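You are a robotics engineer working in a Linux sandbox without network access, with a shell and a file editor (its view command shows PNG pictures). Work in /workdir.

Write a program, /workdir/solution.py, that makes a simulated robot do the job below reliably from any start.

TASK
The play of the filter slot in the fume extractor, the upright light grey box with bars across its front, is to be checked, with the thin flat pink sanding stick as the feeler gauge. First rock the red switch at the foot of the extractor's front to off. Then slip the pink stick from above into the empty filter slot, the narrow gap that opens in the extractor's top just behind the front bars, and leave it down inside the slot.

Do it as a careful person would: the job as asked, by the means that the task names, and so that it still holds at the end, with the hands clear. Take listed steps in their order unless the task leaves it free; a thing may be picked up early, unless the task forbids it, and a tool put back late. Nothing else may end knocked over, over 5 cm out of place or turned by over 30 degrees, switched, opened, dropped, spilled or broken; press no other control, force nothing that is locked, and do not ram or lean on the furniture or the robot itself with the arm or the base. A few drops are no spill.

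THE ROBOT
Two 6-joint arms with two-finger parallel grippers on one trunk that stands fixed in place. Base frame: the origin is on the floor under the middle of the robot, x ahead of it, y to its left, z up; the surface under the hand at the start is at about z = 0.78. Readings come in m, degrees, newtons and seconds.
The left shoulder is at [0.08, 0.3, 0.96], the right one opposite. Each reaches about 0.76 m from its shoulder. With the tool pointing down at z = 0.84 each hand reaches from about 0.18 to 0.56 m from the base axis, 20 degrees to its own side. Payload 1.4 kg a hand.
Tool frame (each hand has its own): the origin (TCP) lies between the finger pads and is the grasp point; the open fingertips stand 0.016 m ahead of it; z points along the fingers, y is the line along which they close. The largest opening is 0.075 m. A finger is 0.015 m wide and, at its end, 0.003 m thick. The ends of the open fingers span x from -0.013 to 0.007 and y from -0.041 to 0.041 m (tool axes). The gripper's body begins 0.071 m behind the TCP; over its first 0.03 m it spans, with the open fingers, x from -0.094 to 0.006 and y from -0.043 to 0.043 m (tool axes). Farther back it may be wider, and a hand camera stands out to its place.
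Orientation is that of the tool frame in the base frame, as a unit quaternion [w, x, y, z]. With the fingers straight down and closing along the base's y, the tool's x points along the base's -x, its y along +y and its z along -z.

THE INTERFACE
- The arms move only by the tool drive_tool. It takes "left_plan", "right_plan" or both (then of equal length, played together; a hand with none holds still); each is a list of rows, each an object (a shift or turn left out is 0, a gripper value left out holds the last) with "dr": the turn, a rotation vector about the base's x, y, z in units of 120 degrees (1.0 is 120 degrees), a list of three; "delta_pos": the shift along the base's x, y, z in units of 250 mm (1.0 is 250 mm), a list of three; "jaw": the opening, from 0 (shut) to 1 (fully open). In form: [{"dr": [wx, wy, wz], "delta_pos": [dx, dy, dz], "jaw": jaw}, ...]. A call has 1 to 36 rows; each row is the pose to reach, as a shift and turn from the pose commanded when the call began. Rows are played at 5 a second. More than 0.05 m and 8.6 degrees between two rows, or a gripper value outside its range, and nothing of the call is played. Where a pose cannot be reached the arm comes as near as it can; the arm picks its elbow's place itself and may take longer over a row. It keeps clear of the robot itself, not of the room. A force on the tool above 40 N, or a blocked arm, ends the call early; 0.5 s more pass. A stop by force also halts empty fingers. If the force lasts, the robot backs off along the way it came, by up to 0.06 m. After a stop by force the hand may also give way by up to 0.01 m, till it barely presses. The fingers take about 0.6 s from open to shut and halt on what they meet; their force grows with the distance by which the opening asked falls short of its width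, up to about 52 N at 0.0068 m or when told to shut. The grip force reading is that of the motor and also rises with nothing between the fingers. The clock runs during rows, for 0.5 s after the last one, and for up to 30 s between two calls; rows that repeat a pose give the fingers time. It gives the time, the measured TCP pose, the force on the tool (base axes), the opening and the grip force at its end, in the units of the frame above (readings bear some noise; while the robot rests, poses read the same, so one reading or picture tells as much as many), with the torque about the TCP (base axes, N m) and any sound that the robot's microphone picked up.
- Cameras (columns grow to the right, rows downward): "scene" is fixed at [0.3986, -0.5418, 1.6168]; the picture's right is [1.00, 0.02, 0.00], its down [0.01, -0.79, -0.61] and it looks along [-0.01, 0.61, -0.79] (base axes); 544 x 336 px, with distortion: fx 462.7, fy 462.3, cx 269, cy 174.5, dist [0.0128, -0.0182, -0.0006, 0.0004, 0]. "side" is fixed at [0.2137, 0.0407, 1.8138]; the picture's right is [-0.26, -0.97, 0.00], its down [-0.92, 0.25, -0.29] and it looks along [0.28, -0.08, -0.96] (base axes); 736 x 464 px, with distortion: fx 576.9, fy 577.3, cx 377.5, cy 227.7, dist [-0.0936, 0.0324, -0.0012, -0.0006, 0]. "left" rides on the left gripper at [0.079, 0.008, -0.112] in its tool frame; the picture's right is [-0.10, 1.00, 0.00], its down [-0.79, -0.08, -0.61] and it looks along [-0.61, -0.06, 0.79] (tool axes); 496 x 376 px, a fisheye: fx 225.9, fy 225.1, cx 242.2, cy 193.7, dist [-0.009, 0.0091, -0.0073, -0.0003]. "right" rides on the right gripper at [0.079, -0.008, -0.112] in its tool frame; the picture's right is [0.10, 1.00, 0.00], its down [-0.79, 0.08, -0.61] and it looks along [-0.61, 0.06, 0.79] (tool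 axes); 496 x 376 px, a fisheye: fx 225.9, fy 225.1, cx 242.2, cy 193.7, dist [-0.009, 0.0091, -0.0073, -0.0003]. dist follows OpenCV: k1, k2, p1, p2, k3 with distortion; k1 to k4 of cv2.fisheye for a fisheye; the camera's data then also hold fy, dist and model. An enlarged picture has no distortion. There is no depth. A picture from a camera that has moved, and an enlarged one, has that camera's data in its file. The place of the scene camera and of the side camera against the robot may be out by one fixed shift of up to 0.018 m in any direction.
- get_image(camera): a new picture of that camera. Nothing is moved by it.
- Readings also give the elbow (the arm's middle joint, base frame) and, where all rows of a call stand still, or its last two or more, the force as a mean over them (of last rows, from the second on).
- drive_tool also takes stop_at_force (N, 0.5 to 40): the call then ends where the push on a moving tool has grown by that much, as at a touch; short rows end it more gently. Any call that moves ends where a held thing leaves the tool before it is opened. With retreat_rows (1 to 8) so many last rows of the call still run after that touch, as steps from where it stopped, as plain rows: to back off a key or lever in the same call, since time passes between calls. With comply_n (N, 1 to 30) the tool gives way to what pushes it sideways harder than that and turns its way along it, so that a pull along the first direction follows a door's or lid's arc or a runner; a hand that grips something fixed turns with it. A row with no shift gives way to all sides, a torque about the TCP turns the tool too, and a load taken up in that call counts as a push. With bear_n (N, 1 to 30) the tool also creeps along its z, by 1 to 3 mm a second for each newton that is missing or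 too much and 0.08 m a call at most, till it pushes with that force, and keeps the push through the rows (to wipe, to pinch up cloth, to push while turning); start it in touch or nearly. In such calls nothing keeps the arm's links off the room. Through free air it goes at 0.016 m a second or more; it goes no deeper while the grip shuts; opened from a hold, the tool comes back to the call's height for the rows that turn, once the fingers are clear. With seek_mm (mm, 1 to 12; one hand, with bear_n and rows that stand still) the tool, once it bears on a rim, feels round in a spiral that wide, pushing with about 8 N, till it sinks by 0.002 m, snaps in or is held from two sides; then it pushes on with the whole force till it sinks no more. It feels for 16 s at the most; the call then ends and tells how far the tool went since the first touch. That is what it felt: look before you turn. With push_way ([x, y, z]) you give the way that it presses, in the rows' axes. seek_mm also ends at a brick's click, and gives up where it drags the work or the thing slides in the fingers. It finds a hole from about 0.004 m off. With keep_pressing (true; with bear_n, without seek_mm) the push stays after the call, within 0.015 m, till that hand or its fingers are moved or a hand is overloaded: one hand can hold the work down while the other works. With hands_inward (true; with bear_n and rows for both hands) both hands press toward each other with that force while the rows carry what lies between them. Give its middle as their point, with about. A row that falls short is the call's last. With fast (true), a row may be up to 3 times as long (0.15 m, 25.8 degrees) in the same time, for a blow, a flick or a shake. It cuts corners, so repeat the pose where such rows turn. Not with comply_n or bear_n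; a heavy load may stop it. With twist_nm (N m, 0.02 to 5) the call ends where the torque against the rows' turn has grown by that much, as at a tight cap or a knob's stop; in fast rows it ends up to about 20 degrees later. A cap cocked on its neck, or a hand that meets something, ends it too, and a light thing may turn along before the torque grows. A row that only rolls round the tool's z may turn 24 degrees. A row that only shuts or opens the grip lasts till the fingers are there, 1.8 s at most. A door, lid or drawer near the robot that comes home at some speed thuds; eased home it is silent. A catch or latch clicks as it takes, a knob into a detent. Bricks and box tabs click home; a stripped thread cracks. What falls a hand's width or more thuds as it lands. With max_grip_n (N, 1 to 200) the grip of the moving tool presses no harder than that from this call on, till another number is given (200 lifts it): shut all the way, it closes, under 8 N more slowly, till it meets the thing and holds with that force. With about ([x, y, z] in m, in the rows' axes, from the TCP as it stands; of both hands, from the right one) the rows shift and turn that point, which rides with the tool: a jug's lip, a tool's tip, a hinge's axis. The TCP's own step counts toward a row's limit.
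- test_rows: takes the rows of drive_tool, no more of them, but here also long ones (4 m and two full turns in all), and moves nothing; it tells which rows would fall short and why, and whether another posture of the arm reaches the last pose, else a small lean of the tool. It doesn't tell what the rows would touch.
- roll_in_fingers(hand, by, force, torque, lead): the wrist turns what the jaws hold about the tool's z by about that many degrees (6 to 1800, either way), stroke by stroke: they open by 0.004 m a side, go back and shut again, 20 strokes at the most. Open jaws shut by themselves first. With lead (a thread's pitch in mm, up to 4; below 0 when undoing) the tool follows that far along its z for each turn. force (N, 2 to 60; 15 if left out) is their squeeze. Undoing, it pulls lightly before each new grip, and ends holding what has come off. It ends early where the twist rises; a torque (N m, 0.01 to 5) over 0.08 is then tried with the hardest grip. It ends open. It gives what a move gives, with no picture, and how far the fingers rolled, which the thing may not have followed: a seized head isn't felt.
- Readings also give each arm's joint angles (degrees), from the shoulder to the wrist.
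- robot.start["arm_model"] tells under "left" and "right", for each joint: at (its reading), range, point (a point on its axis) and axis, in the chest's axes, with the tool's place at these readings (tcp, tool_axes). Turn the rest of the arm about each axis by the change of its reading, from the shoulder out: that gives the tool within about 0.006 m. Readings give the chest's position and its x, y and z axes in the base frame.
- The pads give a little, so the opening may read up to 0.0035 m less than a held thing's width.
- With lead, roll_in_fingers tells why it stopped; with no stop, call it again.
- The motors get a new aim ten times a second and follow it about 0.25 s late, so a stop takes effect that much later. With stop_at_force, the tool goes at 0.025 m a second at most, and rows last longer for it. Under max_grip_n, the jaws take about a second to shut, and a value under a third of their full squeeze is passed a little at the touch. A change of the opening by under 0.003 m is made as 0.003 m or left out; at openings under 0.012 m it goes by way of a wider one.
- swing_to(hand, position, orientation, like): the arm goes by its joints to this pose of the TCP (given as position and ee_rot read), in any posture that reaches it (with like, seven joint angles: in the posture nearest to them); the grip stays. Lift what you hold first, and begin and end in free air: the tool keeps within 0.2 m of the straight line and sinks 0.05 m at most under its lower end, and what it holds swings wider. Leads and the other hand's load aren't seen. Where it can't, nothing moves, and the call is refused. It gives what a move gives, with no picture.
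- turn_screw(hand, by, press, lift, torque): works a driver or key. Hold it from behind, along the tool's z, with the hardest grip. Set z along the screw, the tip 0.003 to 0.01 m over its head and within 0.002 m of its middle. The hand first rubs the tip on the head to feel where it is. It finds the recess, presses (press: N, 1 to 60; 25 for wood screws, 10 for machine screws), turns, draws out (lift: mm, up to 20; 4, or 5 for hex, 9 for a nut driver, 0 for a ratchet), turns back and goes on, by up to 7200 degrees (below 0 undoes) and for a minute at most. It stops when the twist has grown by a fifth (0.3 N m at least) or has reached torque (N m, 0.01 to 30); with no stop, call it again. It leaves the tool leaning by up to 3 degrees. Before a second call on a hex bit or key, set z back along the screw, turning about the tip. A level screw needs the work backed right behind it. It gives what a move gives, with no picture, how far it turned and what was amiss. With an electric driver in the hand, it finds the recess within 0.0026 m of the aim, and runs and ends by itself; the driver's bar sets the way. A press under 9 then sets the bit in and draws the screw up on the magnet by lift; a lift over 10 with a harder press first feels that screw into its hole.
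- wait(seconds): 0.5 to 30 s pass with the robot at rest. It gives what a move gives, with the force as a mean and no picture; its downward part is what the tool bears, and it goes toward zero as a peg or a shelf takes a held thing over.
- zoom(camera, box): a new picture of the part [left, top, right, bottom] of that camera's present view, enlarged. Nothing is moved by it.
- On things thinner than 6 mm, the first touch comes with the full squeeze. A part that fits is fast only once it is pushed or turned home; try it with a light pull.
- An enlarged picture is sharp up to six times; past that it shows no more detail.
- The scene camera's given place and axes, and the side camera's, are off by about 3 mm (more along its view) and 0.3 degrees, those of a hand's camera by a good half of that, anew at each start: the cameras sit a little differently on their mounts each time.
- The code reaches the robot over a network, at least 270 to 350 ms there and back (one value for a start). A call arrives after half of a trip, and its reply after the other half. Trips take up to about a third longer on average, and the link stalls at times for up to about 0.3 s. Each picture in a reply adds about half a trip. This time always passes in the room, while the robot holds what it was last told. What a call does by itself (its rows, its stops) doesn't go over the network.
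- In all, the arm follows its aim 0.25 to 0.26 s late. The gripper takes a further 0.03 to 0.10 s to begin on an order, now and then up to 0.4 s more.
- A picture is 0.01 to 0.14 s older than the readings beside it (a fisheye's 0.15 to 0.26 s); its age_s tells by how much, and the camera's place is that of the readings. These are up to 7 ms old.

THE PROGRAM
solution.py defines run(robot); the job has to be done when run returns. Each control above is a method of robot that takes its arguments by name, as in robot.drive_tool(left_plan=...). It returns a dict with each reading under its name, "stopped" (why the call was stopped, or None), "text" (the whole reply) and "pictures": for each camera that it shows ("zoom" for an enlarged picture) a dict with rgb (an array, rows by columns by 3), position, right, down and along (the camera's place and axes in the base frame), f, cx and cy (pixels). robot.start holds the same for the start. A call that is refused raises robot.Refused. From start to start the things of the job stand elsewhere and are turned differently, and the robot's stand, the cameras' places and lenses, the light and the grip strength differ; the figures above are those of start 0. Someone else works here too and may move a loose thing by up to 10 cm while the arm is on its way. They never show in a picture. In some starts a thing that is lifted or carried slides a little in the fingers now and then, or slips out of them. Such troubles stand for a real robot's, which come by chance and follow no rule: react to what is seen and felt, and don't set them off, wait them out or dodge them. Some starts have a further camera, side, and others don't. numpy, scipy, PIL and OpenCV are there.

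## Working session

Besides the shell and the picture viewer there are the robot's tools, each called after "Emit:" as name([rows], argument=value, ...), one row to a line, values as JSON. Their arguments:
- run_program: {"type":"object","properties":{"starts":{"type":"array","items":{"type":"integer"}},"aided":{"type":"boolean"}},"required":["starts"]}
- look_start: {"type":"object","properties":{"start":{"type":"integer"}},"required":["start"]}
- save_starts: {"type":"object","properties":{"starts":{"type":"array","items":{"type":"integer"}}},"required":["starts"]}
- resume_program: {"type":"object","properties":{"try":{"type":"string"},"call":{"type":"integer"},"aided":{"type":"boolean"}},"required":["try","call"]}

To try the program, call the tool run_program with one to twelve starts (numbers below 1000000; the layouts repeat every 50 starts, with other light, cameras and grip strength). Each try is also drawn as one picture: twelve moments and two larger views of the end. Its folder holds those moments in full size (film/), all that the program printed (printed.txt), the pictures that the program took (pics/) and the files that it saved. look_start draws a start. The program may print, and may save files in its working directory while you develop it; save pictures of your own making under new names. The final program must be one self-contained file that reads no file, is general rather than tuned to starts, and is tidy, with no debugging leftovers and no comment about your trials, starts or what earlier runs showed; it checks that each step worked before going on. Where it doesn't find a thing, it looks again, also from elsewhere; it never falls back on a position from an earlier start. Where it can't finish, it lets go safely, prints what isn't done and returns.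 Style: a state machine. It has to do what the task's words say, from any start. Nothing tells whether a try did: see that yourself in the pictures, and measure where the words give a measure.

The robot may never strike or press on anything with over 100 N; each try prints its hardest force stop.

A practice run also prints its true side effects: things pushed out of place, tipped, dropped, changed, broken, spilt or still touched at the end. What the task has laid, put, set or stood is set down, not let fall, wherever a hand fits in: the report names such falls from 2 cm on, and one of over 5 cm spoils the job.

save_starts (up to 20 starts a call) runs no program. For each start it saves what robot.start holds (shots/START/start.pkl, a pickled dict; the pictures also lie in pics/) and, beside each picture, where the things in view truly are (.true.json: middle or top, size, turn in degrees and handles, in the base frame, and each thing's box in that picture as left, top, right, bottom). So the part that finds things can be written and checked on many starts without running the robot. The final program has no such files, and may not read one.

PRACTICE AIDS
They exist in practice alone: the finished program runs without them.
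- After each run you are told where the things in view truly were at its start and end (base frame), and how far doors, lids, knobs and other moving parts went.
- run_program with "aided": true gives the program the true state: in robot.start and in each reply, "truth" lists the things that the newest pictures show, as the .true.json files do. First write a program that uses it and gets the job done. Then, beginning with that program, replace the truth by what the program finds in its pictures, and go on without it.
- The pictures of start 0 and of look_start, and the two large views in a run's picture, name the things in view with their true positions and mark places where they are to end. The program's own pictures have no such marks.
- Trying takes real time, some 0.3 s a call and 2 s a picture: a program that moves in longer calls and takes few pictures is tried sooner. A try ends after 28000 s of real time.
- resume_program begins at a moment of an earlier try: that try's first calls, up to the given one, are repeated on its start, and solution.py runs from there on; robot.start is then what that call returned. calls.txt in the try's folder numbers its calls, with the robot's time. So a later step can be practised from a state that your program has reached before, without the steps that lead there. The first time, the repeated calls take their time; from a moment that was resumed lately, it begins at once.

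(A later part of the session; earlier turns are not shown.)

```bash
cd /workdir && cat src/f_find.py src/g_arm.py
```

```text
# --------------------------------------------------------------------------
# Finding things
# --------------------------------------------------------------------------

GOOD_FIT = 0.5


def red_mask(view):
    red, green, blue = np.moveaxis(view.smooth, 2, 0)
    mask = ((red > 1.8 * green) & (red > 1.8 * blue) & (red > 25)).astype(np.uint8)
    return cv2.morphologyEx(mask, cv2.MORPH_CLOSE, np.ones((3, 3), np.uint8))


def extractor_shows(view, place, quality):
    """Whether a fit rests on enough of the extractor's edges to be believed."""
    return quality > GOOD_FIT and Outline(EXTRACTOR, view, place).share > 0.25


def find_extractor(view, camera):
    """The extractor's pose in the camera's axes, tried round each red spot; or None."""
    face = ROCKER_PIVOT + [ROCKER[0][0] + 0.002, 0, 0]
    _, _, stats, middles = cv2.connectedComponentsWithStats(red_mask(view) & view.clear)
    spots = []
    for area, middle in zip(stats[1:, cv2.CC_STAT_AREA], middles[1:]):
        spot = view.on_level(middle, BENCH + face[2], camera)[0]
        distance = np.linalg.norm(spot - camera[:3, 3])
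        misfit = abs(np.log(area * (distance / view.focal[0]) ** 2 / 3e-4))
        if distance < 0.7 and misfit < 1.2:
            spots.append((misfit, distance, *spot))
    best = None, 0.0
    for _, distance, *spot in sorted(spots)[:6]:
        pivot = carry(inverse(camera), spot)
        starts = []
        for yaw in heading(spot - camera[:3, 3]) + np.arange(-72, 73, 12):
            guess = inverse(camera) @ pose(rz(yaw), spot - rz(yaw) @ face)
            starts += scatter(EXTRACTOR, view, guess, pivot, (4.0, 1.5, 70 * distance), 750)[:2]
        for _, start in sorted(starts, key=lambda start: start[0])[:8]:
            place, quality = refine(EXTRACTOR, view, start)
            upright = (camera @ place)[2, 2] > np.cos(np.radians(12))
            if upright and quality > best[1] and extractor_shows(view, place, quality):
                best = place, quality
    return best[0]


def rocker_angle(view, place):
    """The switch's tilt, from the outline of its red face; None if that isn't seen whole."""
    rounding = 0.001
    core = corners(ROCKER[0] + rounding, ROCKER[1] - rounding)
    pivot = carry(place, ROCKER_PIVOT)
    scale = view.focal[0] / np.linalg.norm(pivot)
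    mask = red_mask(view) & view.outline(pivot + corners([-0.018] * 3, [0.018] * 3))
    if mask.sum() < 20:
        return None
    redness = view.smooth[..., 0] - view.smooth[..., 1]
    mask &= redness > 0.3 * np.percentile(redness[mask > 0], 75)
    _, labels, stats, _ = cv2.connectedComponentsWithStats(mask)
    pixels = np.argwhere(labels == 1 + np.argmax(stats[1:, cv2.CC_STAT_AREA]))[:, ::-1]
    ways = np.array([rz(angle)[:2, 0] for angle in range(0, 360, 15)])
    seen = (pixels @ ways.T).max(0) / scale
    free = np.c_[ways, np.ones(len(ways))]
    fits = []
    for angle in range(-20, 21):
        drawn = view.project(carry(place @ pose(ry(angle), ROCKER_PIVOT), core))
        rest = seen - (drawn @ ways.T).max(0) / scale - rounding
        offset = np.linalg.lstsq(free, rest, rcond=None)[0]
        fits.append((np.std(rest - free @ offset), np.abs(offset).max(), angle))
    misfit, offset, angle = min(fits)
    return angle if misfit < 0.0008 and offset < 0.003 else None


def pinkness(colours):
    """From 0 to 1: how far colours have the stick's hue."""
    red, green, blue = np.moveaxis(np.maximum(colours, 1), -1, 0)
    return (np.clip((red / green - 1.03) / 0.06, 0, 1) * np.clip((1.8 - red / green) / 0.2, 0, 1)
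            * np.clip((1.3 - green / blue) / 0.1, 0, 1))


def stick_like(colours, ground):
    """From 0 to 1: how far colours are lighter than the ground, and pink or white with glare."""
    glare = np.clip((colours.min(-1) - 205) / 20, 0, 1)
    lighter = np.clip((colours[..., 0] / np.clip(ground, 15, 130) - 1.2) / 0.45, 0, 1)
    return lighter * np.maximum(pinkness(colours), glare)


def pink_bars(view, camera, level, cell=0.002):
    """Poses on a level at which a picture shows a pink bar of the stick's size, best first."""
    reach = np.arange(-0.45, 0.45, cell)
    grid = np.stack([*np.meshgrid(camera[0, 3] + reach, camera[1, 3] + reach),
                     np.full((len(reach),) * 2, level)], -1)
    pixels = view.project(carry(inverse(camera), grid))
    colours, seen = view.colours(pixels), view.pick(view.clear, pixels).astype(np.float32)
    ground = cv2.medianBlur(np.clip(colours[..., 0], 0, 255).astype(np.uint8), 41)
    pink = stick_like(colours, ground).astype(np.float32) * seen
    patch = np.stack(np.meshgrid(*[np.arange(-45, 46) * cell] * 2), -1)
    merit, yaws = np.zeros_like(pink), np.zeros_like(pink)
    for yaw in range(0, 180, 4):
        along, across = np.moveaxis(np.abs(patch @ rz(yaw)[:2, :2]), -1, 0)
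        inner = (along < HALF[0]) & (across < HALF[1] - 0.002)
        outer = (along < HALF[0] + 0.02) & (across < HALF[1] + 0.014)
        outer &= (along > HALF[0] + 0.006) | (across > HALF[1] + 0.005)
        score = cv2.filter2D(pink, -1, inner / inner.sum() - 1.5 * outer / outer.sum())
        yaws[score > merit] = yaw
        merit = np.maximum(merit, score)
    bars = []
    while len(bars) < 3 and merit.max() > 0.25:
        row, col = np.unravel_index(np.argmax(merit), merit.shape)
        bars.append(pose(rz(yaws[row, col]), grid[row, col]))
        cv2.circle(merit, (int(col), int(row)), int(HALF[0] / cell), 0, -1)
    return bars


def stripes(view, place, along, across):
    """The colours on lines along the stick's face, and which of them are in view."""
    pixels = view.project(carry(place, np.stack(np.meshgrid(along, across, HALF[2]), -1)[:, :, 0]))
    return view.colours(pixels), view.pick(view.clear, pixels) > 0


def fit_lying(view, place):
    """The lying stick near a pose (camera's axes), its ends set where its colour stops; or None."""
    along, doubt = np.arange(-0.13, 0.13, 0.0005), ((0.2, 0.7, 4.0), (10.0, 10.0, 6.0))
    place = max((refine(STICK, view, place @ pose(place=[0, across, 0]), doubt, (8, 6, 4, 3))
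                 for across in (0.0, -0.006, 0.006)), key=lambda fit: fit[1])[0]
    for _ in range(2):
        beside, beside_seen = stripes(view, place, along, (-0.022, 0.022))
        colours, seen = stripes(view, place, along, (-0.007, 0.0, 0.007))
        if not beside_seen.any():
            return None
        likeness = stick_like(colours, np.median(beside[beside_seen, 0]))
        likeness, seen = (likeness * seen).max(0), seen.any(0)
        total = np.r_[0, np.cumsum(np.where(seen, likeness - 0.5, -0.001))]
        last = np.argmax(total - np.minimum.accumulate(total))
        first = np.argmin(total[:last + 1])
        if last - first < 60 or first < 6 or last > len(along) - 7:
            return None
        ends = along[[first, last]]
        shown = seen[first - 6:first + 6].all(), seen[last - 6:last + 6].all()
        scale = 2 * HALF[0] / (ends[1] - ends[0])
        if not any(shown) or scale < 0.85 or all(shown) and scale > 1.15:
            return None
        middle = np.mean((ends + [HALF[0], -HALF[0]])[list(shown)])
        place = pose(place[:3, :3], carry(place, [middle, 0, 0]) * (scale if all(shown) else 1))
        place, quality = refine(STICK, view, place, doubt, (3, 2, 1.5, 1.5))
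    body = slice(first, last)
    pink = pinkness(colours[:, body]).max(0)[seen[body]].mean()
    solid = likeness[body][seen[body]].mean()
    return place if quality > 0.6 and solid > 0.85 and pink > 0.1 else None


def find_stick(view, camera, bench):
    """The pose of the stick lying on the bench, in the camera's axes; or None."""
    for bar in pink_bars(view, camera, bench + 2 * HALF[2]):
        place = fit_lying(view, inverse(camera) @ shifted(bar, -HALF[2] * UP))
        if place is not None and abs((camera @ place)[2, 3] - bench) < 0.04:
            return place
    return None


def fit_held(view, place, pivot, swings=(0,)):
    """The held stick's pose (camera's axes), tried swung about its grip; or None."""
    starts = [turned(place, turn(swing * place[:3, 1]), pivot) for swing in swings]
    place, quality = max((refine(STICK, view, start, ((0.5, 5.0, 2.0), 6.0)) for start in starts),
                         key=lambda fit: fit[1])
    return place if quality > GOOD_FIT else None


def levelled(frame):
    return pose(rz(heading(frame[:3, 0])), frame[:3, 3])


# --------------------------------------------------------------------------
# The arms
# --------------------------------------------------------------------------

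class Setback(Exception):
    """A step didn't work out."""


class Linkage:
    """An arm's joints: the tool's pose from their angles, and the other way round."""

    def __init__(self, model, chest):
        limits = np.array(model["range"], float)
        self.free = np.flatnonzero(limits[:, 1] > limits[:, 0])
        self.low, self.high = limits[self.free].T
        self.rest = np.array(model["at"], float)[self.free]
        self.points = carry(chest, np.array(model["point"])[self.free])
        self.axes = unit(np.array(model["axis"])[self.free]) @ chest[:3, :3].T
        self.tool = chest @ pose(squared_up(np.array(model["tool_axes"]).T), model["tcp"])

    def forward(self, angles):
        """The tool's pose, and a point on each joint and its axis."""
        frame, points, axes = np.eye(4), [], []
        for point, axis, angle in zip(self.points, self.axes, angles - self.rest):
            points.append(carry(frame, point))
            axes.append(frame[:3, :3] @ axis)
            rotation = turn(axis * angle)
            frame = frame @ pose(rotation, point - rotation @ point)
        return frame @ self.tool, np.array(points), np.array(axes)

    def solve(self, goal, angles=None):
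        """The angles that reach a pose, or None."""
        angles = self.rest if angles is None else angles
        for _ in range(30):
            tool, points, axes = self.forward(angles)
            twist = cv2.Rodrigues(goal[:3, :3] @ tool[:3, :3].T)[0].ravel()
            miss = np.r_[goal[:3, 3] - tool[:3, 3], 0.2 * twist]
            if np.linalg.norm(miss) < 3e-4:
                return angles
            slopes = np.hstack([np.cross(axes, tool[:3, 3] - points), 0.2 * axes])
            step = np.linalg.solve(slopes @ slopes.T + 1e-4 * np.eye(6), slopes @ miss)
            step *= min(1.0, 0.5 / np.abs(step).max())
            angles = np.clip(angles + np.degrees(step), self.low, self.high)
        return None

    def leeway(self, goal):
        """The degrees that the joints keep from their ends and the elbow from straight."""
        angles = self.solve(goal)
        if angles is None:
            return -1.0
        shoulder, elbow, wrist = self.forward(angles)[1][1:4]
        bend = np.degrees(np.arccos(unit(elbow - shoulder) @ unit(wrist - elbow)))
        return min(bend - 15, *(angles - self.low), *(self.high - angles))


class Link:
    """Calls to the robot, with its newest readings."""

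    def __init__(self, robot):
        self.robot, self.reading = robot, dict(robot.start)

    def call(self, name, **arguments):
        try:
            reply = getattr(self.robot, name)(**arguments)
        except self.robot.Refused as refusal:
            raise Setback(f"the robot refused a call: {refusal}") from None
        self.reading.update(reply)
        return reply


class Hand:
    """One arm with its gripper and camera. Its poses are the readings as corrected by sight."""

    def __init__(self, link, side):
        self.link, self.side = link, side
        self.outward = 1 if side == "left" else -1
        start = link.reading
        chest = pose(squared_up(np.array(start["chest axes"]).T), start["chest position"])
        self.linkage = Linkage(start["arm_model"][side], chest)
        self.mount = inverse(self.read()) @ View(start["pictures"][side]).frame
        self.twist, self.offset = np.eye(3), np.zeros(3)
        self.load = None                # the held stick's pose in the tool's axes

    def reading(self, name):
        return np.array(self.link.reading[f"{self.side}_{name}"], float)

    def angles(self):
        return self.reading("joint angles")[self.linkage.free]

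    def read(self):
        return pose(Rotation.from_quat(np.roll(self.reading("ee_rot"), -1)).as_matrix(),
                    self.reading("position"))

    def as_true(self, tool):
        return pose(self.twist @ tool[:3, :3], tool[:3, 3] + self.offset)

    def as_read(self, tool):
        return pose(self.twist.T @ tool[:3, :3], tool[:3, 3] - self.offset)

    def pose(self):
        return self.as_true(self.read())

    def camera(self):
        return self.pose() @ self.mount

    def correct(self, camera):
        """Take a camera pose that a picture has shown as the true one."""
        tool, read = camera @ inverse(self.mount), self.read()
        self.twist, self.offset = tool[:3, :3] @ read[:3, :3].T, tool[:3, 3] - read[:3, 3]

    def look(self, box=None):
        """A new picture, or an enlarged part of one, with the gripper left out."""
        if box is None:
            view = View(self.link.call("get_image", camera=self.side)["pictures"][self.side])
        else:
            view = View(self.link.call("zoom", camera=self.side, box=box)["pictures"]["zoom"])
        for solid in gripper_solids(self.reading("width")):
            view.hide(carry(inverse(self.mount), solid), 3)
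        return view

    def look_closer(self, view, points, margin):
        """An enlarged picture of the part of a view round points (camera's axes)."""
        pixels = view.project(points)
        box = np.clip([pixels.min(0) - margin, pixels.max(0) + margin], 0, view.size)
        return self.look(box.astype(int).ravel().tolist())

    def play(self, poses, opening=None, **guards):
        """Lead the tool through poses, each taken as a step from the first; tells any stop."""
        rows = [{"delta_pos": list((tool[:3, 3] - poses[0][:3, 3]) / 0.25),
                 "dr": list(turn_of(tool[:3, :3] @ poses[0][:3, :3].T) / 120)}
                for tool in [*poses[1:], poses[-1]]]
        if opening is not None:
            rows = [{**row, "jaw": opening / 0.075} for row in rows]
        reply = self.link.call("drive_tool", **{f"{self.side}_plan": rows}, **guards)
        if self.load is not None and self.reading("width") < 0.003:
            self.load = None
            raise Setback("the stick slipped from the fingers")
        return reply["stopped"]

    def step(self, shift, opening=None, rows=1):
        """Shift the tool from where it was last told to be."""
        self.play([pose(place=k * shift) for k in np.linspace(0, 1, rows + 1)], opening)

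    def miss(self, goal):
        """The shift and the turn that are left to a pose."""
        here = self.pose()
        return goal[:3, 3] - here[:3, 3], turn_of(goal[:3, :3] @ here[:3, :3].T)

    def move(self, goal, opening=None, pace=0.02, **guards):
        """Go straight to a pose."""
        shift, twist = self.miss(goal)
        count = max(np.linalg.norm(shift) / pace, np.linalg.norm(twist) / 6)
        shares = np.linspace(0, 1, min(int(count) + 2, 35))
        return self.play([pose(turn(twist * k), shift * k) for k in shares], opening, **guards)

    def settle(self, goal, within=0.002, degrees=1.0, rounds=4):
        """Take up, in free air, what the joints' friction has left of the way to a pose."""
        for _ in range(rounds):
            shift, twist = self.miss(goal)
            if np.linalg.norm(shift) < within and np.linalg.norm(twist) < degrees:
                return
            if self.move(goal):
                raise Setback(f"the {self.side} hand was stopped")
```

```bash
cd /workdir && cat src/h_room.py src/i_plan.py
```

```text
# --------------------------------------------------------------------------
# Room to move
# --------------------------------------------------------------------------

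# Balls (x, y, z, radius in the tool's axes) round the gripper's body, motor and camera.
BODY = np.array(
    [(x, y, -0.08, 0.026) for x in (-0.073, -0.044, -0.015) for y in (-0.03, 0, 0.03)]
    + [(-0.044, 0, -0.12, 0.038), (-0.044, 0, -0.16, 0.038),
       (0.079, 0, -0.112, 0.025), (0.045, 0, -0.125, 0.02), (0.015, 0, -0.13, 0.02)])
# The same round one finger, with y counted from its pad.
FINGER = np.array([(0, 0.002, 0.012, 0.005), (-0.004, 0.004, 0.002, 0.01),
                   (-0.01, 0.005, -0.013, 0.016), (-0.015, 0.008, -0.038, 0.022),
                   (-0.04, 0.008, -0.04, 0.022)])
# Behind the extractor's face the bench is taken to be crowded up to this height.
CROWDED = np.array([0.06, -2.0, 0.0]), np.array([2.0, 2.0, 0.22])


def clearances(hand, extractor, angles, width, load=None):
    """How far an arm in a posture stays from the extractor, from the crowd and from the bench."""
    tool, joints, _ = hand.linkage.forward(angles)
    balls = [BODY, *((FINGER + [0, width / 2, 0, 0]) * [1, side, 1, 1] for side in (-1, 1))]
    if load is not None:
        along = np.linspace(-0.9, 0.9, 8)[:, None] * [HALF[0], 0, 0]
        balls.append(np.c_[carry(load, along), np.full(8, HALF[1])])
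    balls = np.vstack(balls)
    forearm = np.vstack([np.linspace(joints[2], joints[3], 6), joints[4]]) + hand.offset
    middles = carry(inverse(extractor), np.vstack([carry(hand.as_true(tool), balls[:, :3]),
                                                   forearm]))
    radii = np.r_[balls[:, 3], np.full(len(forearm), 0.042)]
    bulky = radii > 0.018
    return np.array([np.min(box_distance(middles, *CASE) - radii),
                     np.min((box_distance(middles, *CROWDED) - radii)[bulky]),
                     np.min(middles[:, 2] - radii)])


def route(hand, extractor, goal, width):
    """Postures from the present one to a pose's, with a detour where the direct way is tight."""
    first = hand.angles()
    last = hand.linkage.solve(hand.as_read(goal))
    if last is None:
        raise Setback(f"the {hand.side} hand can't reach its goal")

    def room(angles):
        return clearances(hand, extractor, angles, width, hand.load)

    def shortfall(stops):
        line = np.vstack([np.linspace(a, b, 12) for a, b in zip(stops, stops[1:])])
        gone = np.r_[0, np.cumsum(np.abs(np.diff(line, axis=0)).max(1))][:, None] / 1500
        wanted = np.minimum(0.035, np.minimum(room(first) + gone, room(last) + gone[-1] - gone))
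        return np.max(wanted - [room(angles) for angles in line])

    ways = [[first, last]]
    for back, lift, share in itertools.product((0.0, 0.05, 0.1), (0.04, 0.1), (0.5, 0.15, 0.85)):
        between = first + share * (last - first)
        tool = hand.linkage.forward(between)[0]
        via = hand.linkage.solve(shifted(tool, lift * UP - back * extractor[:3, 0]), between)
        if via is not None:
            ways.append([first, via, last])
    for stops in ways:
        if shortfall(stops) < 0.003:
            return stops
    stops = min(ways, key=shortfall)
    if shortfall(stops) > 0.02:
        raise Setback(f"the {hand.side} hand has no clear way")
    return stops


def travel(hand, extractor, goal, opening=None):
    """Take a hand to a pose through free air, by its joints."""
    stops = route(hand, extractor, goal, max(hand.reading("width"), opening or 0))
    poses = [hand.linkage.forward(stops[0])[0]]
    for a, b in zip(stops, stops[1:]):
        line = [hand.linkage.forward(angles)[0] for angles in np.linspace(a, b, 120)]
        for tool in line:
            step = inverse(poses[-1]) @ tool
            if (np.linalg.norm(step[:3, 3]) > 0.02 or np.linalg.norm(turn_of(step[:3, :3])) > 5
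                    or tool is line[-1]):
                poses.append(tool)
    for k in range(0, len(poses) - 1, 34):
        stopped = hand.play(poses[k:k + 35], opening)
        if stopped:
            raise Setback(f"the {hand.side} hand was stopped on its way: {stopped}")


# --------------------------------------------------------------------------
# Choosing grasps
# --------------------------------------------------------------------------

FINGERTIP = np.array([0.0, 0.0, 0.016])
OPENING = 0.042                         # of the fingers on their way round the stick
OVERHANG = 0.012                        # of the stick's end beyond the fingertips' middle
HOVER = 0.018                           # height over a grasp from which it is aimed
END_GRASPS = [(OVERHANG - HALF[0], lean) for lean in (15, 10, 5)]
SHIFT_GRASPS = list(itertools.product((0.0, -0.02, 0.02, -0.04, 0.04, -0.058, 0.058),
                                      (15, 0, -15, -30, -40)))


def grasp_pose(along, lean):
    """The tool in the stick's axes: fingertips on the bench, camera toward the stick's +x end."""
    attitude = rz(180) @ ry(lean) @ DOWN
    height = 0.004 * abs(np.sin(np.radians(lean))) - HALF[2]
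    return pose(attitude, [along, 0, height] - attitude @ FINGERTIP)


def both_ways(stick):
    return [stick, stick @ pose(rz(180))]


def above(hand, tool, height):
    """A pose raised by a height, leaning outward where the wrist needs that."""
    lifted = shifted(tool, height * UP)
    axis = unit(np.cross(tool[:3, 3] - hand.linkage.points[0], UP))
    for lean in range(0, 41, 4):
        raised = turned(lifted, turn(lean * axis), lifted[:3, 3])
        if hand.linkage.leeway(hand.as_read(raised)) > 2:
            return raised
    return lifted


def ease(hand, extractor, tool):
    """The reach and room that a pose on the bench leaves: 0 too little, 0.5 fair, 1 ample."""
    leeway = hand.linkage.leeway(hand.as_read(tool))
    if leeway < 0:
        return 0.0
    case, crowd, _ = clearances(hand, extractor, hand.linkage.solve(hand.as_read(tool)), OPENING)
    marks = 0.0, 0.5, 1.0
    return min(np.interp(leeway, (2, 7, 17), marks), np.interp(case, (0.004, 0.016, 0.034), marks),
               np.interp(crowd, (-0.03, 0.008, 0.02), marks))


def slot_pose(extractor, load, y, swing, height):
    """The tool that holds the stick upright over the slot's middle, its foot at a height."""
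    middle = [SLOT_MIDDLE, y, height + HALF[0]]
    return extractor @ pose(rz(swing) @ ry(90) @ rx(180), middle) @ inverse(load)


def slot_entry(hand, extractor, load):
    """Where along the slot, and how swung about its length, the stick goes in best; or None."""
    for swing, y in itertools.product((0, -8, -16, -24), (0.04, 0.05)):
        entry = hand.outward * y, hand.outward * swing
        if all(hand.linkage.leeway(hand.as_read(slot_pose(extractor, load, *entry, height))) > 8
               for height in (CASE[1][2] + 0.04, SLOT[0][2])):
            return entry
    return None


def end_grasp(hand, extractor, stick):
    """A grasp of the stick's end that suits the slot: (stick, grasp, None), or None."""
    for along, lean in END_GRASPS:
        grasp = grasp_pose(along, lean)
        way = max(both_ways(stick), key=lambda way: ease(hand, extractor, way @ grasp))
        if (ease(hand, extractor, way @ grasp) >= 0.5
                and slot_entry(hand, extractor, inverse(grasp))):
            return way, grasp, None
    return None


def handy_spots(hand, extractor):
    """Poses on the free front strip of the bench where a hand can take the stick by its end."""
    spots = [extractor @ pose(rz(hand.outward * yaw), [x, hand.outward * y, HALF[2]])
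             for x, y, yaw in itertools.product((-0.05, -0.08, -0.11), (0.2, 0.24, 0.28),
                                                (-75, -90, -105, -120))]
    grasp = grasp_pose(*END_GRASPS[0])
    return [spot for spot in spots if ease(hand, extractor, spot @ grasp) > 0.9]


def shift_grasp(hand, extractor, stick):
    """A grasp that can bring the stick to a handy spot: (stick, grasp, spot), or None."""
    def effort(way, spot):
        step = inverse(way) @ spot
        return np.linalg.norm(step[:3, 3]) + abs(heading(step[:3, 0])) / 1000

    options = []
    for way, (along, lean) in itertools.product(both_ways(stick), SHIFT_GRASPS):
        grasp = grasp_pose(along, lean)
        spare = ease(hand, extractor, way @ grasp)
        if spare > 0:
            options.append((spare - 4 * abs(along) - abs(lean) / 300, way, grasp))
    targets = [target for spot in handy_spots(hand, extractor) for target in both_ways(spot)]
    for _, way, grasp in sorted(options, key=lambda option: -option[0]):
        for spot in sorted(targets, key=lambda target: effort(way, target)):
            if ease(hand, extractor, spot @ grasp) > 0.55:
                return way, grasp, spot
    return None
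```

```bash
cd /workdir && cat src/j_job.py
```

```text
# --------------------------------------------------------------------------
# The job
# --------------------------------------------------------------------------

# Poses near the robot from which a hand looks over the bench: (x, y outward, z, pitch, swing).
LOOKOUTS = [(0.31, 0.25, 1.04, 45, -18), (0.31, 0.2, 1.0, 25, -20), (0.28, 0.3, 1.06, 50, -40),
            (0.28, 0.3, 1.06, 45, 10), (0.28, 0.14, 1.0, 15, -30)]
PARKED = (0.26, 0.36, 1.0, 30, 0)


def station(hand, x, y, z, pitch, swing):
    return pose(rz(hand.outward * swing) @ ry(-pitch) @ DOWN, [x, hand.outward * y, z])


class Job:
    """A state machine: each state does one step, checks it and returns the next state."""

    def __init__(self, robot):
        self.link = Link(robot)
        self.left, self.right = Hand(self.link, "left"), Hand(self.link, "right")
        self.hand = self.left           # the hand at work on the stick
        self.extractor = None
        self.stick = self.grasp = self.spot = self.entry = None
        self.switched_off = self.slotted = False

    def run(self):
        state, setbacks = self.draw_back, 0
        for _ in range(80):
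            try:
                state = state()
            except Setback as setback:
                print(f"Setback in {state.__name__}: {setback}.")
                setbacks += 1
                state = self.recover if setbacks < 5 else None
            if state is None:
                return

    def recover(self):
        for hand in (self.left, self.right):
            if hand.load is None:
                hand.step(0.04 * UP - 0.02 * self.extractor[:3, 0], OPENING, 4)
        if self.hand.load is not None:
            return None
        return self.seek_stick if self.switched_off else self.seek_extractor

    # ---- Helpers

    def sight(self, hand):
        """Look with a hand and correct it by the extractor: (view, its pose there or None)."""
        view = hand.look()
        clear = view.clear.copy()
        if hand.load is not None:
            view.hide(carry(inverse(hand.mount) @ hand.load, corners(-HALF, HALF)), 5)
        place, quality = None, 0.0
        if self.extractor is not None:
            place, quality = track(EXTRACTOR, view, inverse(hand.camera()) @ self.extractor,
                                   (3.5, 10.0, 0.0))
        if place is None or not extractor_shows(view, place, quality):
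            place = find_extractor(view, hand.camera())
        view.clear = clear
        if place is None:
            return view, None
        tool = inverse(hand.mount @ place)
        if self.extractor is not None:
            shift, twist = hand.miss(self.extractor @ tool)
        if self.extractor is None or np.linalg.norm(shift) > 0.04 or np.linalg.norm(twist) > 10:
            facing = levelled(hand.camera() @ place)[:3, :3]
            self.extractor = pose(facing, hand.pose()[:3, 3] - facing @ tool[:3, 3])
        hand.correct(self.extractor @ inverse(place))
        return view, place

    def must_sight(self, hand):
        view, place = self.sight(hand)
        if place is None:
            raise Setback("the extractor is not where it was")
        return view, place

    def park(self, hand):
        if np.linalg.norm(hand.miss(station(hand, *PARKED))[0]) > 0.04:
            travel(hand, self.extractor, station(hand, *PARKED))

    # ---- The extractor and its switch

    def draw_back(self):
        for hand in (self.left, self.right):
            here = hand.pose()
            hand.move(pose(here[:3, :3], [min(here[0, 3], 0.3), here[1, 3], 0.95]), 0.0)
        return self.seek_extractor

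    def seek_extractor(self):
        for lookout, hand in itertools.product(LOOKOUTS, (self.right, self.left)):
            hand.move(station(hand, *lookout))
            if self.sight(hand)[1] is not None:
                return self.switch_off
        raise Setback("the extractor was not found")

    def read_switch(self, hand):
        view, place = self.must_sight(hand)
        angle = rocker_angle(hand.look_closer(view, carry(place, [ROCKER_PIVOT]), 45), place)
        return rocker_angle(view, place) if angle is None else angle

    def switch_off(self):
        hand = self.right
        attitude = ry(-45) @ DOWN @ rz(90 * hand.outward)
        tip = FINGERTIP + [-0.001, 0.002 * hand.outward, 0]

        def aim(x, z):
            return self.extractor @ pose(attitude, [x, ROCKER_PIVOT[1], z] - attitude @ tip)

        def depth():
            return carry(inverse(self.extractor) @ hand.pose(), tip)[0]

        travel(hand, self.extractor, aim(-0.125, 0.08), 0.0)
        self.must_sight(hand)
        hand.move(aim(-0.095, 0.04))
        angle = self.read_switch(hand)
        for height in (0.015, 0.017, 0.013):
            if angle is not None and angle < -ROCKER_ON / 4:
                break
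            hand.move(aim(-0.078, height))
            self.must_sight(hand)
            for _ in range(12):
                if depth() < -0.062:
                    hand.move(aim(depth() + 0.003, height))
            resting = hand.reading("force")
            for _ in range(14):
                hand.step(self.extractor[:3, :3] @ [0.003, 0, -0.0006])
                if ("click" in self.link.reading["text"] or depth() > -0.048
                        or np.linalg.norm(hand.reading("force") - resting) > 10):
                    break
            hand.move(aim(-0.085, 0.02))
            hand.move(aim(-0.095, 0.04))
            angle = self.read_switch(hand)
        if angle is None or angle > -ROCKER_ON / 4:
            raise Setback("the switch did not go over")
        self.switched_off = True
        self.park(hand)
        return self.seek_stick

    # ---- Picking up the stick

    def spot_stick(self, hand):
        """Look with a hand for the stick on the bench: its pose, or None."""
        view, _ = self.sight(hand)
        camera, level = hand.camera(), self.extractor[2, 3] + HALF[2]
        place = find_stick(view, camera, self.extractor[2, 3])
        if place is None:
            return None
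        middle = view.on_level(view.project(place[:3, 3]), level, camera)[0]
        return levelled(pose((camera @ place)[:3, :3], middle))

    def seek_stick(self):
        for hand in (self.left, self.right):
            for lookout in LOOKOUTS[1:]:
                travel(hand, self.extractor, station(hand, *lookout), 0.0)
                self.stick = self.spot_stick(hand)
                if self.stick is not None:
                    return self.choose_grasp
            self.park(hand)
        raise Setback("the pink stick was not found")

    def choose_grasp(self):
        for hand in (self.left, self.right):
            plan = (end_grasp(hand, self.extractor, self.stick)
                    or shift_grasp(hand, self.extractor, self.stick))
            if plan is not None:
                self.hand, (self.stick, self.grasp, self.spot) = hand, plan
                self.park(self.right if hand is self.left else self.left)
                return self.close_in
        raise Setback("no hand can take the stick where it lies")

    def close_in(self):
        hand = self.hand
        travel(hand, self.extractor, above(hand, self.stick @ self.grasp, 0.08), OPENING)
        seen = self.spot_stick(hand)
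        if seen is None:
            return self.seek_stick
        seen = max(both_ways(seen), key=lambda way: way[:3, 0] @ self.stick[:3, 0])
        step, self.stick = inverse(self.stick) @ seen, seen
        if np.linalg.norm(step[:2, 3]) > 0.025 or abs(heading(step[:3, 0])) > 10:
            return self.choose_grasp
        for height in (0.045, HOVER):
            hand.settle(above(hand, self.stick @ self.grasp, height), 0.004, 1.5, 3)
            place = fit_lying(hand.look(), inverse(hand.camera()) @ self.stick)
            if place is None:
                raise Setback("the stick is no longer under the hand")
            hand.offset[2] += self.stick[2, 3] - (hand.camera() @ place)[2, 3]
            self.stick = levelled(hand.camera() @ place)
        return self.take

    def touch_down(self, hand, goal):
        """Lower a hand onto the bench, and take the height that it finds as the bench's."""
        hand.settle(shifted(goal, 0.014 * UP), 0.002, 1.0, 3)
        for _ in range(5):
            before = hand.pose()[2, 3]
            hand.move(shifted(goal, -0.01 * UP), pace=0.004, stop_at_force=5)
            rest = hand.miss(goal)[0][2]
            if rest > -0.002 or rest > -0.012 and before - hand.pose()[2, 3] < 0.001:
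                hand.offset[2] += rest
                return
        raise Setback("the hand did not get down to the bench")

    def take(self):
        hand = self.hand
        self.touch_down(hand, self.stick @ self.grasp)
        hand.step(-0.003 * UP, 0.0, 3)
        if not 0.012 < hand.reading("width") < 0.023:
            raise Setback("the fingers missed the stick")
        hand.load = inverse(self.grasp)
        hand.move(above(hand, hand.pose(), 0.04), pace=0.01)
        self.see_load(hand, hand.look())
        return self.bring_to_slot if self.spot is None else self.lay_handy

    def see_load(self, hand, view, ends=True):
        """Measure how the stick sits in the fingers; without `ends`, only how it is swung."""
        pivot = carry(inverse(hand.mount), FINGERTIP)
        place = fit_held(view, inverse(hand.mount) @ hand.load, pivot, range(-24, 25, 8))
        if place is None:
            raise Setback("the stick is not where the fingers took it")
        closer = hand.look_closer(view, carry(place, corners(-HALF, HALF)), 25)
        finer = fit_held(closer, place, pivot)
        load = hand.mount @ (place if finer is None else finer)
        if not ends:
            slid = carry(inverse(load), FINGERTIP) - carry(inverse(hand.load), FINGERTIP)
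            load = load @ pose(place=[slid[0], 0, 0])
        hand.load = load

    def lay_handy(self):
        hand = self.hand
        goal = self.spot @ self.grasp
        travel(hand, self.extractor, above(hand, goal, 0.04))
        self.touch_down(hand, goal)
        hand.load = None
        hand.step(0 * UP, OPENING, 3)
        hand.move(above(hand, hand.pose(), 0.06))
        self.stick = self.spot
        return self.choose_grasp

    # ---- Putting it into the slot

    def over_slot(self, height, back=0.0):
        tool = slot_pose(self.extractor, self.hand.load, *self.entry, height)
        return shifted(tool, -back * self.extractor[:3, 0])

    def foot(self):
        """The held stick's lower end, in the extractor's axes."""
        return carry(inverse(self.extractor) @ self.hand.pose() @ self.hand.load, [HALF[0], 0, 0])

    def bring_to_slot(self):
        hand = self.hand
        self.entry = slot_entry(hand, self.extractor, hand.load)
        travel(hand, self.extractor, self.over_slot(0.09, 0.08))
        self.see_load(hand, self.must_sight(hand)[0], ends=False)
        hand.settle(self.over_slot(0.11, 0.06), 0.005)
        self.must_sight(hand)
        hand.settle(self.over_slot(0.245, 0.06), 0.008, 2.0)
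        self.see_load(hand, hand.look())
        hand.move(self.over_slot(0.245))
        return self.lower

    def sink(self, height):
        """Lower the upright stick in short steps that keep it on the slot's middle."""
        for _ in range(12):
            shift, twist = self.hand.miss(self.over_slot(self.foot()[2]))
            astray = abs(self.foot()[0] - SLOT_MIDDLE) > 0.003 or np.linalg.norm(twist) > 1.5
            if self.foot()[2] < height + 0.002 and not astray:
                return
            drop = 0.001 if astray else 0.009
            if self.hand.move(self.over_slot(max(height, self.foot()[2] - drop))):
                break
        raise Setback("the stick does not go down freely")

    def lower(self):
        hand = self.hand
        self.sink(0.218)
        self.see_load(hand, hand.look())
        self.sink(0.218)
        for height in (0.192, 0.165, 0.125, 0.08):
            self.sink(height)
            self.see_load(hand, self.sight(hand)[0], ends=False)
        for _ in range(8):
            gap = carry(inverse(hand.pose()) @ self.extractor, TOP_BAR + [0, self.entry[0], 0])[0]
            if gap < 0.009:
                break
            hand.move(self.over_slot(self.foot()[2] - min(gap - 0.007, 0.007)))
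        self.sight(hand)
        return self.let_go

    def let_go(self):
        hand = self.hand
        hand.load = None
        hand.step(0 * UP, 0.034, 3)
        clear = shifted(hand.pose(), 0.03 * UP)
        hand.move(clear, pace=0.006)
        hand.settle(clear, 0.012, 3.0)
        hand.move(shifted(clear, -0.08 * self.extractor[:3, 0]))
        self.sight(hand)
        self.park(hand)
        return None


def run(robot):
    Job(robot).run()
```

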